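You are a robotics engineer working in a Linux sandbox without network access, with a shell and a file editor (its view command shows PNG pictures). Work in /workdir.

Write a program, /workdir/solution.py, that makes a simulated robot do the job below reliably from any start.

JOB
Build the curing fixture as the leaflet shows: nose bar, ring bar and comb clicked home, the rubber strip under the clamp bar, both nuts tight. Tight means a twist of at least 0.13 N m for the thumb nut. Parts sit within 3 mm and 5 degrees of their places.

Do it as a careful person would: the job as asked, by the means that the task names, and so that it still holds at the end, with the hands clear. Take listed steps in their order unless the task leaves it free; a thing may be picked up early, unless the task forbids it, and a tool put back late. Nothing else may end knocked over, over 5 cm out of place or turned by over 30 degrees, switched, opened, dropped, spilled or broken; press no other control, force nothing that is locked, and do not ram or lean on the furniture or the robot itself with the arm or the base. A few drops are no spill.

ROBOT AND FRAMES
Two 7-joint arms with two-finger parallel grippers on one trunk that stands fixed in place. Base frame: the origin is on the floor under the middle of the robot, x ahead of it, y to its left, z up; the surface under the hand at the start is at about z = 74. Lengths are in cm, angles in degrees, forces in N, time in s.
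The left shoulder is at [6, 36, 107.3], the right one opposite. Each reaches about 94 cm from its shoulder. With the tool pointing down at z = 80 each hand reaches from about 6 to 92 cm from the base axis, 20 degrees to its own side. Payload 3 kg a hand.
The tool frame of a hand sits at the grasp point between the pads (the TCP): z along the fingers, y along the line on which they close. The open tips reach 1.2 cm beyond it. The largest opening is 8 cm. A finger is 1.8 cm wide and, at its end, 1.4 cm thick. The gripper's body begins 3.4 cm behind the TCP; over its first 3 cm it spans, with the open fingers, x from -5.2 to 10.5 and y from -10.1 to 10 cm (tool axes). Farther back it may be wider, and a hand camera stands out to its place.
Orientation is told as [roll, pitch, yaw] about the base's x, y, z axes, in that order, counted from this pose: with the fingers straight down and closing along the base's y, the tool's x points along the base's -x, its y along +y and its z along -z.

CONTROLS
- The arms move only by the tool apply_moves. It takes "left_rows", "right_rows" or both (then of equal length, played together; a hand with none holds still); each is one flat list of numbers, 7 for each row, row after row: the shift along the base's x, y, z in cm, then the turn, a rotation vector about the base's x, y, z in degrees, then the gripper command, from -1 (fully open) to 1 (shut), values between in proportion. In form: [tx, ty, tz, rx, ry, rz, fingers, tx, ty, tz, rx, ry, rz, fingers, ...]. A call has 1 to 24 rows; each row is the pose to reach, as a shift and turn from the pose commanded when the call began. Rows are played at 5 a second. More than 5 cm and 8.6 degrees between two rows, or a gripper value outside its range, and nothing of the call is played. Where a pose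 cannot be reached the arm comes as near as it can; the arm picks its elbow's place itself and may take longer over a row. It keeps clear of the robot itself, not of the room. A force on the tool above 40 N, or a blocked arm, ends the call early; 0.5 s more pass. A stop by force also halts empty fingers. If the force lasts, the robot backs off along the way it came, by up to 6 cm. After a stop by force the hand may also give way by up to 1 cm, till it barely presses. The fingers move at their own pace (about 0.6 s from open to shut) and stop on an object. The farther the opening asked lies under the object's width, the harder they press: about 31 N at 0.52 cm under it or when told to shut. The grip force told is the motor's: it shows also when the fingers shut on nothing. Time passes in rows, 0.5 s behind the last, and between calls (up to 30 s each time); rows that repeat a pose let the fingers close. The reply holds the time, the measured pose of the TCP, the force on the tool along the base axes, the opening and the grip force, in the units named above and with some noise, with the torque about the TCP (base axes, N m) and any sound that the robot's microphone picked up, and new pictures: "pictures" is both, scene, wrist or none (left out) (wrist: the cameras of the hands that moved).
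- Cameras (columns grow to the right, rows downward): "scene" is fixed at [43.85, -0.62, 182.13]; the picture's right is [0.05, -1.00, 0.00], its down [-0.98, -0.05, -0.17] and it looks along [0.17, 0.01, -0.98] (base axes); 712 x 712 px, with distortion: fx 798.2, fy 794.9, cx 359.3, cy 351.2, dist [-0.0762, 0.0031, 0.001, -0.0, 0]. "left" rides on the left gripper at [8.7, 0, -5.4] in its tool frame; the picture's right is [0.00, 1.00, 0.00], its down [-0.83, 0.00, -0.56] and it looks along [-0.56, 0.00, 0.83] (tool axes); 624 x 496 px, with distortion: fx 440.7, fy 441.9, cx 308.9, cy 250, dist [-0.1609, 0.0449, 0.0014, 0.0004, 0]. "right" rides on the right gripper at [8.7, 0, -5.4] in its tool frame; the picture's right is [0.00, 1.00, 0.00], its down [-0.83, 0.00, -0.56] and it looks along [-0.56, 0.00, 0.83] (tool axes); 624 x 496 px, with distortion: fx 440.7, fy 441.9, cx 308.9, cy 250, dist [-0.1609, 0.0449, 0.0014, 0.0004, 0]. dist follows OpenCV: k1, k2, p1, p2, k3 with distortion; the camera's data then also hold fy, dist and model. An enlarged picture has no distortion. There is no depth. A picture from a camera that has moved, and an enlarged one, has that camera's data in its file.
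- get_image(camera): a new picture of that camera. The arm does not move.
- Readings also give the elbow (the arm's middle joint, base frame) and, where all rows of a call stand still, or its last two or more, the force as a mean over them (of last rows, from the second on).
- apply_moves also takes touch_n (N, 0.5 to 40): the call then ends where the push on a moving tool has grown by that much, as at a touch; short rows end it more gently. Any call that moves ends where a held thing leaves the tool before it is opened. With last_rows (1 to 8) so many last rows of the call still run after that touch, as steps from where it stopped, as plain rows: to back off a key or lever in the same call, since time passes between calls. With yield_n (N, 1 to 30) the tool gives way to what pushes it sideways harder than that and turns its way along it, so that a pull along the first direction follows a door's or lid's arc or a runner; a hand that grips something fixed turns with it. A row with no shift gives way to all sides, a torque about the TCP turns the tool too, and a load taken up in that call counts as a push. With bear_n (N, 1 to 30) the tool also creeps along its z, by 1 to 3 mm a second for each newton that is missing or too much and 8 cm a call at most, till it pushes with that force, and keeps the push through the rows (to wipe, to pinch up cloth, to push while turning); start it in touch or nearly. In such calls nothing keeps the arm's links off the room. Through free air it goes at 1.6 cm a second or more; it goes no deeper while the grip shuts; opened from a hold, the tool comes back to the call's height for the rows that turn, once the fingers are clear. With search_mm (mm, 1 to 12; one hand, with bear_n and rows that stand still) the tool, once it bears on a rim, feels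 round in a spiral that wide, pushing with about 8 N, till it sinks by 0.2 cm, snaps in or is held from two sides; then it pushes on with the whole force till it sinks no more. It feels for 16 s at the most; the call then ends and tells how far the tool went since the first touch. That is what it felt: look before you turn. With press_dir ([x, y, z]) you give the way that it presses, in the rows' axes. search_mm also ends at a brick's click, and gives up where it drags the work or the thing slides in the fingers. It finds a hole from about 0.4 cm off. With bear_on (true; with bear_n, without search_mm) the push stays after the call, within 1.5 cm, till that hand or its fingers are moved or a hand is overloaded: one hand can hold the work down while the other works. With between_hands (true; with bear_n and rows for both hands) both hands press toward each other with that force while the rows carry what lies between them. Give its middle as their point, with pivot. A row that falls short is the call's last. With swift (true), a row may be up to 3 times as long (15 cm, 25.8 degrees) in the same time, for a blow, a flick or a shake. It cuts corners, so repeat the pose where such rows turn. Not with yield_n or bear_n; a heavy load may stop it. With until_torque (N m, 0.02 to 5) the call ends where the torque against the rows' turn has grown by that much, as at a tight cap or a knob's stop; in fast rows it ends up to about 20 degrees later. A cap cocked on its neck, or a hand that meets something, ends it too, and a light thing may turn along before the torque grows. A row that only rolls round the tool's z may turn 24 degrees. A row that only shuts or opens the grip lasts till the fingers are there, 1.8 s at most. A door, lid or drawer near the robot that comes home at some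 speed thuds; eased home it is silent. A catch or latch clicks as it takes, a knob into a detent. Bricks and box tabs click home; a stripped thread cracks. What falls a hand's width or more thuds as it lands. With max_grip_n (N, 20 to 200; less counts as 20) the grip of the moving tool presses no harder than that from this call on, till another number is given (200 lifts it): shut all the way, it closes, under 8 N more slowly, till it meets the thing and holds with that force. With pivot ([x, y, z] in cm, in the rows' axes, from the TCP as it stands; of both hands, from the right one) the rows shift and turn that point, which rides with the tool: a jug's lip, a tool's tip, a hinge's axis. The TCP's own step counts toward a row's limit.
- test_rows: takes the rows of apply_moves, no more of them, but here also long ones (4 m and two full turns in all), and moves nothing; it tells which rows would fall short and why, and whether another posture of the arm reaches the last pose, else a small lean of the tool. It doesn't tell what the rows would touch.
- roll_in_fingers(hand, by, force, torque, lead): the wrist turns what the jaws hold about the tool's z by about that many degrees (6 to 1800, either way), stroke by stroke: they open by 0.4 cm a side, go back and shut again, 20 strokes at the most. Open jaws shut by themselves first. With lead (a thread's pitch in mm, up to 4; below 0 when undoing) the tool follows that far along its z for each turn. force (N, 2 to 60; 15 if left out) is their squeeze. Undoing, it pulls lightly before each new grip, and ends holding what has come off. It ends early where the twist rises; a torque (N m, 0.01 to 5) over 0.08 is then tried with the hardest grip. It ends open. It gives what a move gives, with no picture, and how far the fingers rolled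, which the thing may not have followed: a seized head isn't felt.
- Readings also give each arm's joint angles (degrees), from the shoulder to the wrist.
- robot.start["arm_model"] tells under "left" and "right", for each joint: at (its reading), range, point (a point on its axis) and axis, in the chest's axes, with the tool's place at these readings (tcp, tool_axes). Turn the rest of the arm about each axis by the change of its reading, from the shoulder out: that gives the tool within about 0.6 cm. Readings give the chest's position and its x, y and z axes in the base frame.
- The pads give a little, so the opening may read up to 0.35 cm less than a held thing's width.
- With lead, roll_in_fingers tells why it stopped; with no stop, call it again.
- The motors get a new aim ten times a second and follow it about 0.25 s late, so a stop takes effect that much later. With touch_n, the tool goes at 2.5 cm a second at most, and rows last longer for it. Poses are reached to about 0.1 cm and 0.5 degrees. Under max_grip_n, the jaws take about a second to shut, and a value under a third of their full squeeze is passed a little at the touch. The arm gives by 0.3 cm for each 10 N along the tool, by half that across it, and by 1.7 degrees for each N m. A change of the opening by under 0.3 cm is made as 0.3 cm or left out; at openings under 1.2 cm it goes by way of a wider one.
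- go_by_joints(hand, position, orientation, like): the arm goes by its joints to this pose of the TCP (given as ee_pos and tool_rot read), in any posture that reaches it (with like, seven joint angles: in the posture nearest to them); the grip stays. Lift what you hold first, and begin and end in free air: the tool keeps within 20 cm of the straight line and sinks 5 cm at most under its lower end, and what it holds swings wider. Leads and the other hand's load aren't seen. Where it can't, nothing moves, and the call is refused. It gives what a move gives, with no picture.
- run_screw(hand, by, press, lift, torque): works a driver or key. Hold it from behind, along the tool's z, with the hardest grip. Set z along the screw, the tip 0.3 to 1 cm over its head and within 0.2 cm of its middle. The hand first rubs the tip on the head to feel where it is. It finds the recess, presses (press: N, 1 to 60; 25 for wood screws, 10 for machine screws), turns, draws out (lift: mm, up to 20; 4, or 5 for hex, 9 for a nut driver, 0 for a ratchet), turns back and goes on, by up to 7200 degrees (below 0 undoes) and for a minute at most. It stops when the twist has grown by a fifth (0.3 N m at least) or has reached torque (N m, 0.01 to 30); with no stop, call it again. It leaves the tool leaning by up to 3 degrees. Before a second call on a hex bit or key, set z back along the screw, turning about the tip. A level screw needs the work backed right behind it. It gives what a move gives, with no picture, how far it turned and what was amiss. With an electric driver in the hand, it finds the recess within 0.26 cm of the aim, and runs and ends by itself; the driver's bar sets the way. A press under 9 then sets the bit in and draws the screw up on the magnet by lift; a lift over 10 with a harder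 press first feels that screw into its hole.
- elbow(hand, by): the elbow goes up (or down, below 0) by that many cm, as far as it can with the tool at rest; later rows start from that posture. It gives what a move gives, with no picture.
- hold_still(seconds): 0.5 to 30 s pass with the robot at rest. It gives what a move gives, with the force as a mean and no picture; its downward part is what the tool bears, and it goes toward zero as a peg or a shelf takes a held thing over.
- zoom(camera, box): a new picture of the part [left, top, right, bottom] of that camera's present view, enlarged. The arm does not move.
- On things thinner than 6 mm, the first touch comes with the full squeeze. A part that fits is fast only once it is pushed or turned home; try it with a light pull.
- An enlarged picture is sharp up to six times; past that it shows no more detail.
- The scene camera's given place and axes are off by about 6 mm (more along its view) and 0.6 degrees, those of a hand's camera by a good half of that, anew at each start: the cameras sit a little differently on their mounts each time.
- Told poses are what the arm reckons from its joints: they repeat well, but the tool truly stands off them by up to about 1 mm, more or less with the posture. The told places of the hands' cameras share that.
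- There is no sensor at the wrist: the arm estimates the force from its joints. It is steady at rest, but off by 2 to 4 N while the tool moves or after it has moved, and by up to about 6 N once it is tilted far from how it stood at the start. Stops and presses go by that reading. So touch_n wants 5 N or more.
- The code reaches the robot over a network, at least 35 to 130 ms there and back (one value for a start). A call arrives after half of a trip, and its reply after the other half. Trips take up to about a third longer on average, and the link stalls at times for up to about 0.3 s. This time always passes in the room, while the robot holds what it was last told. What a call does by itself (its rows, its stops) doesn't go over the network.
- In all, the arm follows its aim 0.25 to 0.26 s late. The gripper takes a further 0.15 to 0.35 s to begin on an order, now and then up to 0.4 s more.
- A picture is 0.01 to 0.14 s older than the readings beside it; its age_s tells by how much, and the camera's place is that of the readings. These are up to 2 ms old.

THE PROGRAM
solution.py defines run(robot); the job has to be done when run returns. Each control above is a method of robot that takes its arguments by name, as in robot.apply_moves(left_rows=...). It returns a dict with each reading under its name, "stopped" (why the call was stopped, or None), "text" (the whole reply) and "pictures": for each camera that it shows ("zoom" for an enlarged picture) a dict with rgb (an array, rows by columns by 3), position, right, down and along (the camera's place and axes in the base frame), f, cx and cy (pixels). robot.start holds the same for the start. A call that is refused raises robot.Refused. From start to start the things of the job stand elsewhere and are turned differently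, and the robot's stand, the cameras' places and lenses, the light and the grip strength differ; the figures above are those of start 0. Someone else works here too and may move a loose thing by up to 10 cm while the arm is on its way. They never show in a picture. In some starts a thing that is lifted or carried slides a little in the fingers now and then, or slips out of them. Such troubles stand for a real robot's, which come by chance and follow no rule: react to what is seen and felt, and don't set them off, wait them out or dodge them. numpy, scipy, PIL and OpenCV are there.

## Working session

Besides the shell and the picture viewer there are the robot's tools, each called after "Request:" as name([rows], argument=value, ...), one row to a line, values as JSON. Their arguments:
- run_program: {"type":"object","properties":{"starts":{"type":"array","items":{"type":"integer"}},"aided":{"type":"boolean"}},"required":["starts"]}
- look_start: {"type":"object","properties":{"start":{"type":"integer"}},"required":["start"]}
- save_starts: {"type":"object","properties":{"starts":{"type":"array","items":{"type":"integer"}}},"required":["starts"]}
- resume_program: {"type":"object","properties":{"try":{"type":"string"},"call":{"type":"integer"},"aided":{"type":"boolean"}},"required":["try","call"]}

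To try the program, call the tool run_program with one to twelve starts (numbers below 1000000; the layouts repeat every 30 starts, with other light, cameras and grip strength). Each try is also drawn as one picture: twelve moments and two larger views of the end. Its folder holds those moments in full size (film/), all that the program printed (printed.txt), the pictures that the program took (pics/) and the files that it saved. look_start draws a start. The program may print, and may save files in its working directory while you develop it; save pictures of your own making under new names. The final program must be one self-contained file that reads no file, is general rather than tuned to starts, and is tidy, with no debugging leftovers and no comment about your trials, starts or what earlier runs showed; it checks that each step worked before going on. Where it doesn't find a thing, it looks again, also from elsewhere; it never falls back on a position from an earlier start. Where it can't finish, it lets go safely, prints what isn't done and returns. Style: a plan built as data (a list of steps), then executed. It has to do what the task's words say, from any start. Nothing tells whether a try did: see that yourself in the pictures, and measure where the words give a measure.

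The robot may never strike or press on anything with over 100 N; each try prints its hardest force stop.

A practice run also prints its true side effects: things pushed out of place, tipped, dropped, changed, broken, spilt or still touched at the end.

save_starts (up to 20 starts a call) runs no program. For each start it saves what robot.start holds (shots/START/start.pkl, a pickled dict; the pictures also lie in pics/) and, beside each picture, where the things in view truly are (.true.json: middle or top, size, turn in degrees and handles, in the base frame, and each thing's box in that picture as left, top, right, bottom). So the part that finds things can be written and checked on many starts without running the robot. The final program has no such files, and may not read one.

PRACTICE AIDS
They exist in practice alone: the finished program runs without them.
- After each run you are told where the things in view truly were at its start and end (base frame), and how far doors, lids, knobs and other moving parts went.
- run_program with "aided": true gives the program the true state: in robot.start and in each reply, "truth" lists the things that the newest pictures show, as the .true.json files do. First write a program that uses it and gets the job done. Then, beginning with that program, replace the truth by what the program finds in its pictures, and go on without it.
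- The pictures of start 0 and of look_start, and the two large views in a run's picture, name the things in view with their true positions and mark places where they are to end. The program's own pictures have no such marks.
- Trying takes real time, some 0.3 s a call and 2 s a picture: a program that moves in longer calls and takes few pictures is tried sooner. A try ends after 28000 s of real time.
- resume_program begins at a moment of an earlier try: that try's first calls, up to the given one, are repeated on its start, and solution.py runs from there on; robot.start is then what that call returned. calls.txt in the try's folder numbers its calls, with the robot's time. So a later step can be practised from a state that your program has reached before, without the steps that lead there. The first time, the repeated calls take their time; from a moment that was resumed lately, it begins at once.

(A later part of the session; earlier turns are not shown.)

View /workdir/w/a.png

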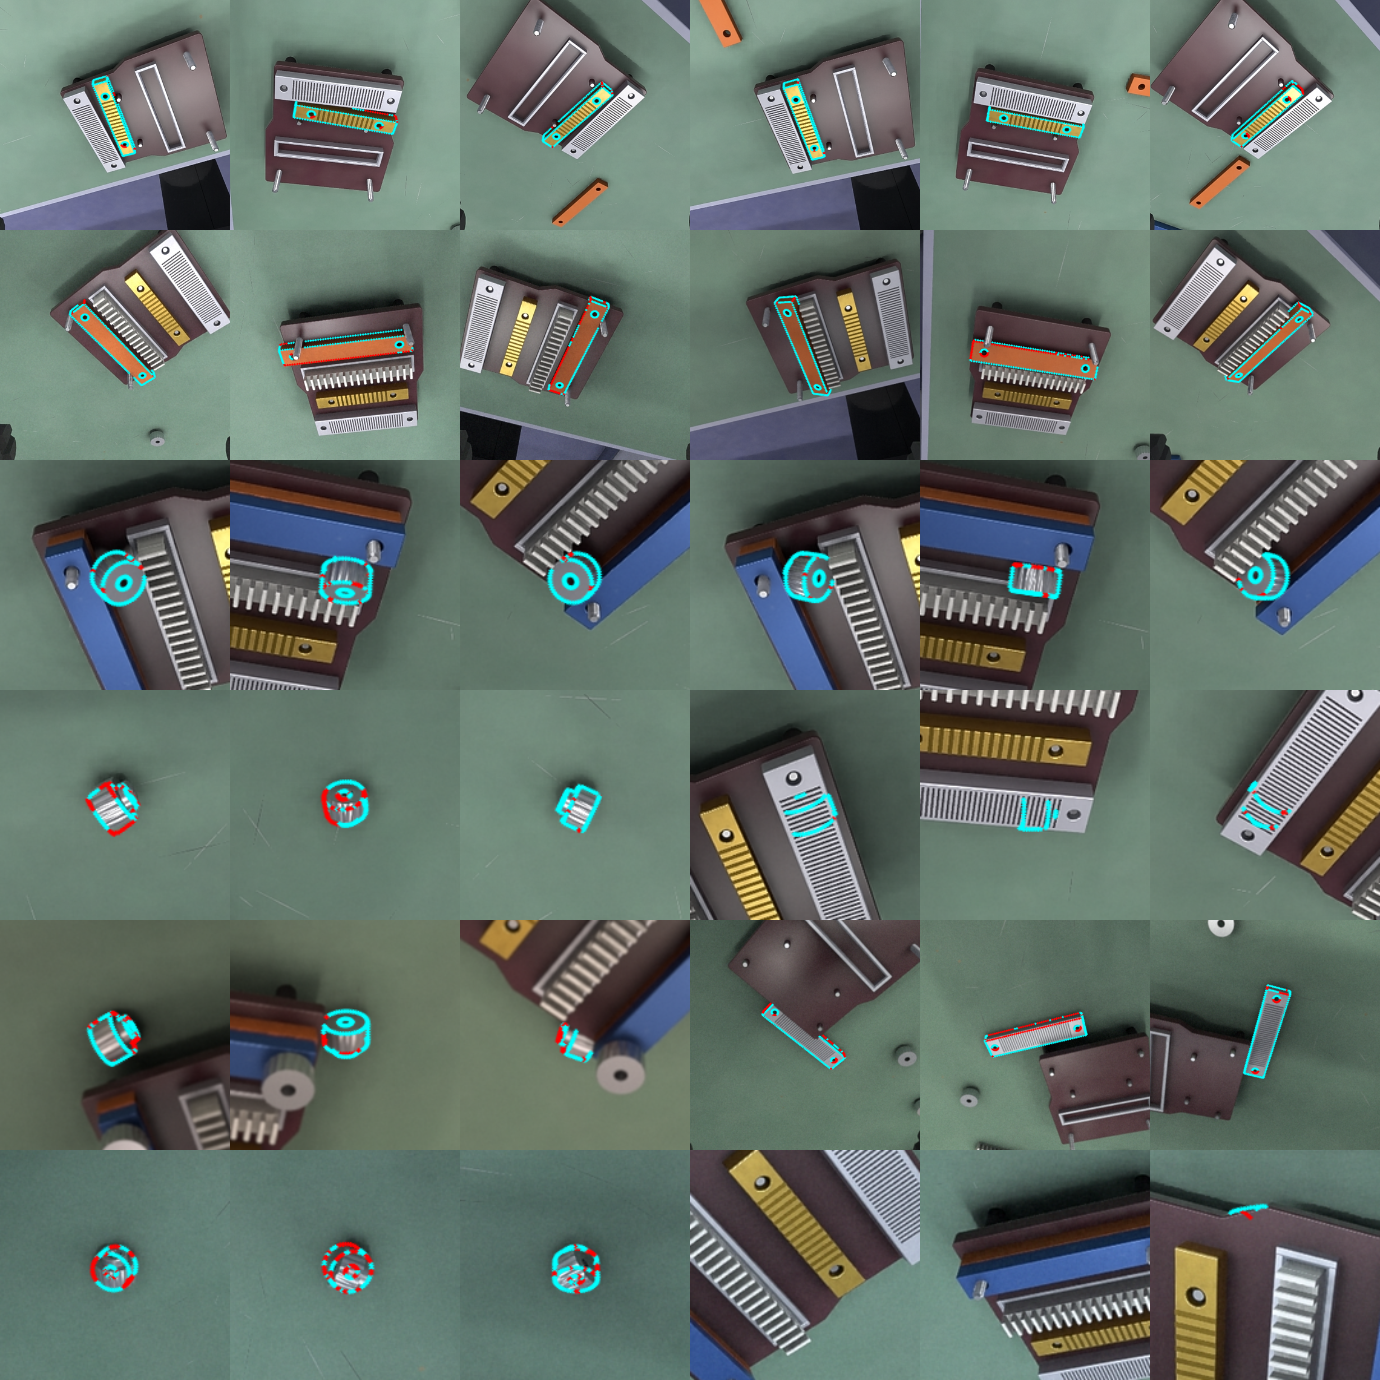

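```bash
cd /workdir; ls; ls w; wc -l src/*.py; cat w/build.sh; diff -rq src src_v2_backup
```

```text
__pycache__
old
pics
runs
shots
solution.py
src
src_v1_backup
src_v2_backup
start0
w
a.png
b.png
ba0.py
build.sh
c1.py
c2.py
chaos.py
col.py
dbg.py
dev.py
ed.py
exp1.py
exp2.py
exp3.py
exp4.py
exp5.py
exp6.py
exp7.py
exp8.py
exp9.py
exp_common.py
exp_res.py
fitdbg.py
geo1.py
geo2.py
geo2b.py
lay.py
lib.py
lib0.py
m0.png
m12.png
m18.png
m20.py
m6.png
maps.py
mont.py
only_survey.py
plan_mc.py
probe.py
resume_t.py
shape0.py
show.py
slips.py
state.py
t.py
t_find.py
tr.py
tr2.py
tv.py
x_lean.py
x_nut.py
x_twist.py
  104 src/a_geom.py
  260 src/b_shapes.py
  216 src/c_vision.py
  327 src/d_bench.py
  278 src/e_arms.py
  143 src/f_place.py
  374 src/g_handle.py
  282 src/h_job.py
 1984 total
#!/bin/bash
# usage: build.sh [extra files]
cd /workdir; cat src/*.py "$@" > solution.py; python3 -m py_compile solution.py && wc -l solution.py
Files src/b_shapes.py and src_v2_backup/b_shapes.py differ
Files src/c_vision.py and src_v2_backup/c_vision.py differ
Files src/d_bench.py and src_v2_backup/d_bench.py differ
Files src/g_handle.py and src_v2_backup/g_handle.py differ
Files src/h_job.py and src_v2_backup/h_job.py differ
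```

```bash
cd /workdir; cat src/a_geom.py src/b_shapes.py
```

```text
"""Builds the curing fixture of the leaflet with two arms and their hand cameras."""
import itertools
from dataclasses import dataclass, field, replace

import cv2
import numpy as np
from scipy import ndimage
from scipy.optimize import least_squares
from scipy.spatial.transform import Rotation


class Trouble(Exception):
    """Something did not turn out as the step expected."""


# ---------------------------------------------------------------- poses (4 x 4, cm, degrees)


def shift(x=0.0, y=0.0, z=0.0):
    pose = np.eye(4)
    pose[:3, 3] = x, y, z
    return pose


def turn(x=0.0, y=0.0, z=0.0):
    """The pose that turns by this rotation vector."""
    pose = np.eye(4)
    pose[:3, :3] = cv2.Rodrigues(np.radians([x, y, z]).astype(float))[0]
    return pose


def nudge(six):
    """The pose made of a shift (first three numbers) and a rotation vector (last three)."""
    return shift(*six[:3]) @ turn(*six[3:])


def inverse(pose):
    back = np.eye(4)
    back[:3, :3] = pose[:3, :3].T
    back[:3, 3] = -pose[:3, :3].T @ pose[:3, 3]
    return back


def carry(pose, points):
    return np.asarray(points, float) @ pose[:3, :3].T + pose[:3, 3]


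def rotation_vector(pose):
    return Rotation.from_matrix(pose[:3, :3]).as_rotvec(degrees=True)


def offset(a, b):
    """The six numbers that nudge pose a onto pose b."""
    step = inverse(a) @ b
    return np.r_[step[:3, 3], rotation_vector(step)]


def difference(a, b):
    """Distance and angle between two poses."""
    six = offset(a, b)
    return np.linalg.norm(six[:3]), np.linalg.norm(six[3:])


def apart(a, b):
    """Distance between two poses, seen from above."""
    return np.linalg.norm((a - b)[:2, 3])


def heading(pose):
    """Direction of the pose's x axis, seen from above."""
    return np.degrees(np.arctan2(pose[1, 0], pose[0, 0]))


def at_height(pose, z):
    return shift(z=z - pose[2, 3]) @ pose


def level(pose, z):
    return shift(pose[0, 3], pose[1, 3], z) @ turn(z=heading(pose))


def unit(vectors):
    vectors = np.asarray(vectors, float)
    return vectors / np.maximum(np.linalg.norm(vectors, axis=-1, keepdims=True), 1e-9)


def wrap(angle, period=360.0):
    return (angle + period / 2) % period - period / 2


def corners(pose, half):
    return carry(pose, np.array(list(itertools.product((-1, 1), repeat=3))) * half)


def box_points(low, high, step):
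    """Points all over the surface of a box."""
    axes = [np.linspace(a, b, 1 + int(np.ceil((b - a) / step))) for a, b in zip(low, high)]
    points = np.array(list(itertools.product(*axes)))
    return points[(np.isclose(points, low) | np.isclose(points, high)).any(1)]


DOWN = turn(y=180)      # the tool with its fingers straight down and closing along y


# ---------------------------------------------------------------- the kit, as the leaflet draws it

BENCH = 74.0            # height of the bench top
PLATE_HEIGHT = 2.7      # of the plate's face over the bench
STUD_HEIGHT = 2.44      # over the plate's face, like the next two
PIN_HEIGHT = 0.73
POCKET_HEIGHT = 0.62
POCKET_WIDTH = 1.76
POCKET_Y = -1.4
THREAD_PITCH = 0.08
GREY = (0.18, 0.09, 0.35)   # a colour: log of red over green, of blue over green and of brightness, less the bench's


class Shape:
    """Edge points to look for in pictures, and boxes that hide what lies behind them."""

    def __init__(self):
        self.points, self.tangents = np.zeros((0, 3)), np.zeros((0, 3))
        self.radii = np.zeros(0)        # not 0 on a rod, whose edge lies this far to the side
        self.solids = []

    def add(self, points, tangents, radius=0.0):
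        self.points = np.vstack([self.points, points])
        self.tangents = np.vstack([self.tangents, unit(np.broadcast_to(tangents, np.shape(points)))])
        self.radii = np.r_[self.radii, np.full(len(points), radius)]

    def line(self, a, b, radius=0.0, step=0.2):
        a, b = np.array(a, float), np.array(b, float)
        count = max(1, round(np.linalg.norm(b - a) / step))
        self.add(a + np.outer((np.arange(count) + 0.5) / count, b - a), b - a, radius)

    def rectangle(self, half_x, low_y, high_y, z):
        for x in (-half_x, half_x):
            self.line((x, low_y, z), (x, high_y, z), step=0.12)
        for y in (low_y, high_y):
            self.line((-half_x, y, z), (half_x, y, z))

    def circle(self, x, y, z, radius, count):
        angle = np.linspace(0, 2 * np.pi, count, endpoint=False)
        c, s = np.cos(angle), np.sin(angle)
        self.add(np.c_[x + radius * c, y + radius * s, np.full(count, z)], np.c_[-s, c, np.zeros(count)])

    def rod(self, x, y, low, high, radius):
        for side in (-radius, radius):
            self.line((x, y, low), (x, y, high), side, step=0.12)

    def solid(self, low, high):
        self.solids.append((shift(*np.add(low, high) / 2), np.subtract(high, low) / 2))

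    def cylinder(self, low, high, radius):
        half = np.array([0.96 * radius, 0.26 * radius, (high - low) / 2])
        self.solids += [(shift(z=(low + high) / 2) @ turn(z=angle), half) for angle in range(0, 180, 30)]

    def placed_solids(self, pose, grow=0.0):
        return [(pose @ place, half + grow) for place, half in self.solids]

    def joined(self, other, pose):
        """A new shape: this one with the other one added at the pose."""
        shape = Shape()
        shape.points = np.vstack([self.points, carry(pose, other.points)])
        shape.tangents = np.vstack([self.tangents, other.tangents @ pose[:3, :3].T])
        shape.radii = np.r_[self.radii, other.radii]
        shape.solids = self.solids + other.placed_solids(pose)
        return shape


def plate_shape():
    """Origin in the middle of the face; x along the bars, y toward the nose bar's pins."""
    shape = Shape()
    for z in (0, -0.7):
        shape.line((-5.0, -6.19, z), (5.0, -6.19, z))
        shape.line((-4.4, 6.19, z), (4.4, 6.19, z))
        for s in (-1, 1):
            shape.line((5.49 * s, -5.7, z), (5.49 * s, -0.1, z))
            shape.line((5.49 * s, 0, z), (4.89 * s, 1.2, z))
            shape.line((4.89 * s, 1.3, z), (4.89 * s, 5.7, z))
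    for s in (-1, 1):
        for x, y in ((4.0, 4.8), (2.7, 1.6)):
            shape.rod(s * x, y, 0.08, 0.5, 0.25)
            shape.circle(s * x, y, PIN_HEIGHT, 0.155, 10)
            shape.solid((s * x - 0.12, y - 0.12, 0), (s * x + 0.12, y + 0.12, PIN_HEIGHT))
        shape.rod(4.2 * s, -4.7, 0.1, STUD_HEIGHT - 0.3, 0.255)
        shape.circle(4.2 * s, -4.7, STUD_HEIGHT, 0.15, 10)
        shape.solid((4.2 * s - 0.15, -4.85, 0), (4.2 * s + 0.15, -4.55, STUD_HEIGHT))
    front, back = POCKET_Y - POCKET_WIDTH / 2, POCKET_Y + POCKET_WIDTH / 2
    for z in (0, POCKET_HEIGHT):
        shape.rectangle(4.63, front, back, z)
    shape.solid((-5.49, -6.19, -0.7), (5.49, 0, 0))
    shape.solid((-4.89, -6.19, -0.7), (4.89, 6.19, 0))
    for s in (-1, 1):
        shape.solid((-4.63, POCKET_Y + 0.78 * s - 0.1, 0), (4.63, POCKET_Y + 0.78 * s + 0.1, POCKET_HEIGHT))
        shape.solid((4.53 * s - 0.1, front, 0), (4.53 * s + 0.1, back, POCKET_HEIGHT))
    return shape


def bar_shape(size, hole_x, hole_radius):
    half = np.array(size) / 2 - 0.01
    shape = Shape()
    for z in (-half[2], half[2]):
        shape.rectangle(half[0], -half[1], half[1], z)
        for s in (-1, 1):
            shape.circle(s * hole_x, 0, z, hole_radius, 20)
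    for sx, sy in itertools.product((-1, 1), repeat=2):
        shape.line(half * (sx, sy, -1), half * (sx, sy, 1), step=0.15)
    shape.solid(-half, half)
    return shape


def comb_shape():
    """Teeth along +z."""
    shape = Shape()
    for s in (-1, 1):
        shape.line((-4.2, 0.52 * s, -0.87), (4.2, 0.52 * s, -0.87))
        for x, z in ((4.27, -0.87), (4.3, 0.4)):
            shape.line((x * s, -0.45, z), (x * s, 0.45, z), step=0.12)
        for x in (-4.3, 4.3):
            shape.line((x, 0.54 * s, -0.8), (x, 0.54 * s, 0.4), step=0.12)
    for x in np.arange(-8, 9) * 0.526:
        for s in (-1, 1):
            shape.line((x + 0.085 * s, -0.45, 0.88), (x + 0.085 * s, 0.45, 0.88), step=0.45)
            for y in (-0.54, 0.54):
                shape.line((x + 0.1 * s, y, 0.45), (x + 0.1 * s, y, 0.8))
    shape.solid((-4.3, -0.54, -0.87), (4.3, 0.54, 0.87))
    return shape


def nut_shape():
    """A knurled head on a collar, with the thread along z."""
    shape = Shape()
    for z, radius, count in ((0.7, 0.277, 24), (0.7, 0.92, 48), (-0.3, 0.92, 48), (-0.7, 0.54, 32), (-0.7, 0.33, 24)):
        shape.circle(0, 0, z, radius, count)
    for low, high, radius in ((-0.3, 0.7, 0.92), (-0.7, -0.3, 0.54)):
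        shape.rod(0, 0, low + 0.08, high - 0.08, radius + 0.015)
        shape.cylinder(low, high, radius)
    return shape


@dataclass(eq=False)
class Kind:
    """A kind of part: origin in its middle, x along it, z up when it is built in."""
    name: str
    size: tuple
    shape: Shape
    colour: tuple
    rolls: tuple            # the turns about x in which it can lie and look different
    grip_height: float      # of the finger tips over its foot
    striped: bool = False   # on its upper face
    count: int = 1


def bar(name, size, hole_x, colour, grip_height=0.25, striped=False):
    return Kind(name, size, bar_shape(size, hole_x, 0.29), colour, (0, 90), grip_height, striped)


NOSE_BAR = bar("nose bar", (9.3, 2.0, 0.9), 4.0, GREY, striped=True)
RING_BAR = bar("ring bar", (8.04, 1.22, 0.9), 2.7, (0.33, -0.61, 0.0), 0.5, striped=True)
STRIP = bar("rubber strip", (10.4, 1.62, 0.8), 4.2, (0.68, -0.31, 0.0))
CLAMP_BAR = bar("clamp bar", (10.4, 1.6, 0.8), 4.2, (-0.17, 0.54, -0.16))
COMB = Kind("comb", (8.6, 1.1, 1.8), comb_shape(), GREY, (0, 90, -90, 180), 0.85)
NUT = Kind("thumb nut", (1.88, 1.88, 1.4), nut_shape(), GREY, (0, 90, 180), 0.55, count=2)
PLATE = Kind("plate", (11.0, 12.4, 2 * PLATE_HEIGHT), plate_shape(), (0.38, 0.14, -0.3), (0,), PLATE_HEIGHT + 0.15)
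KINDS = (PLATE, NOSE_BAR, RING_BAR, COMB, STRIP, CLAMP_BAR, NUT)


@dataclass(eq=False)
class Thing:
    """A part somewhere; it lies rolled about the x axis of its pose."""
    kind: Kind
    pose: np.ndarray
    roll: int = 0
    score: float = 0.0      # how well a picture bore it out
    mounted: list = field(default_factory=list)     # of the plate: the seats that have their parts
    sure: bool = True       # False where it may have moved since it was seen
    fallen: bool = False    # may lie askew, on or against other things
    in_view: tuple = ()     # of a load: its pose in the camera's frame, and how the camera saw it at that pose

    @property
    def size(self):
        return np.abs(turn(x=self.roll)[:3, :3]) @ self.kind.size

    @property
    def round(self):
        return self.kind is NUT and self.roll % 180 == 0

    @property
    def on_rim(self):
        return self.kind is NUT and not self.round

    @property
    def width(self):
        """Where the fingers take it; they take the plate by the comb's pocket."""
        across = level(self.pose, 0)[:3, 1] @ self.pose[:3, :3]
        return {PLATE: POCKET_WIDTH, NUT: NUT.size[0]}.get(self.kind, np.abs(across) @ self.size)

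    @property
    def resting_height(self):
        return BENCH + self.size[2] / 2

    @property
    def shape(self):
        shape = Shape().joined(self.kind.shape, turn(x=self.roll))
        for seat in self.mounted:
            shape = shape.joined(seat.kind.shape, seat.pose(seat.foot))
        return shape

    def pieces(self):
        """The boxes that it takes up, each (colour, pose, half size)."""
        if self.kind is not PLATE:
            return [(self.kind.colour, self.pose, self.size / 2)]
        pieces = []
        for pose, half in PLATE.shape.placed_solids(self.pose):
            if half[:2].max() < 0.2:    # a pin or stud, of which the shape has only the core
                half = np.r_[0.26, 0.26, half[2]]
            pieces.append((PLATE.colour if half[1] > 2 else GREY, pose, half))
        for seat in self.mounted:
            pieces.append((seat.kind.colour, self.pose @ seat.pose(seat.foot), np.divide(seat.kind.size, 2)))
        return pieces


def postures(kind, pose):
    """The things of this kind that rest on the bench in some way at about this pose."""
    for roll in kind.rolls:
        thing = Thing(kind, pose, roll)
        for yaw in range(0, 360, 90 if kind is PLATE else 45 if thing.on_rim else 360):
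            yield Thing(kind, level(pose, thing.resting_height) @ turn(z=yaw), roll)


def fallen(kind, pose, score):
    """The thing whose shape has this pose."""
    if kind is NUT:
        x, y, z = pose[:3, 2]
        pose = shift(*pose[:3, 3]) @ turn(z=np.degrees(np.arctan2(x, -y))) @ turn(x=np.degrees(np.arccos(z)))
    roll = max((0, 90, 180, -90), key=lambda roll: (pose @ turn(x=-roll))[2, 2])
    return Thing(kind, pose @ turn(x=-roll), roll, score, fallen=True)


@dataclass(frozen=True)
class Seat:
    """A part's place on the plate."""
    kind: Kind
    x: float
    y: float
    foot: float     # height of the part's foot over the plate's face when it is home
    laid: float     # the same when it has only been laid on
    mouth: float    # height of the pins, studs or pocket that take it
    drop: float = 0.0   # it is let go this much higher, where the fingers have room to open

    def pose(self, foot):
        return shift(self.x, self.y, foot + self.kind.size[2] / 2)


NOSE_SEAT = Seat(NOSE_BAR, 0, 4.8, 0.07, 0.2, PIN_HEIGHT)
RING_SEAT = Seat(RING_BAR, 0, 1.6, 0.07, 0.2, PIN_HEIGHT, drop=0.33)
COMB_SEAT = Seat(COMB, 0, POCKET_Y, 0.07, 0.2, POCKET_HEIGHT)
STRIP_SEAT = Seat(STRIP, 0, -4.7, 0.0, 0.0, STUD_HEIGHT)
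CLAMP_SEAT = Seat(CLAMP_BAR, 0, -4.7, 0.8, 0.8, STUD_HEIGHT)
NUT_SEATS = [Seat(NUT, x, -4.7, 1.66, 2.12, STUD_HEIGHT) for x in (-4.2, 4.2)]
CLICK_SEATS = [NOSE_SEAT, RING_SEAT, COMB_SEAT]
```

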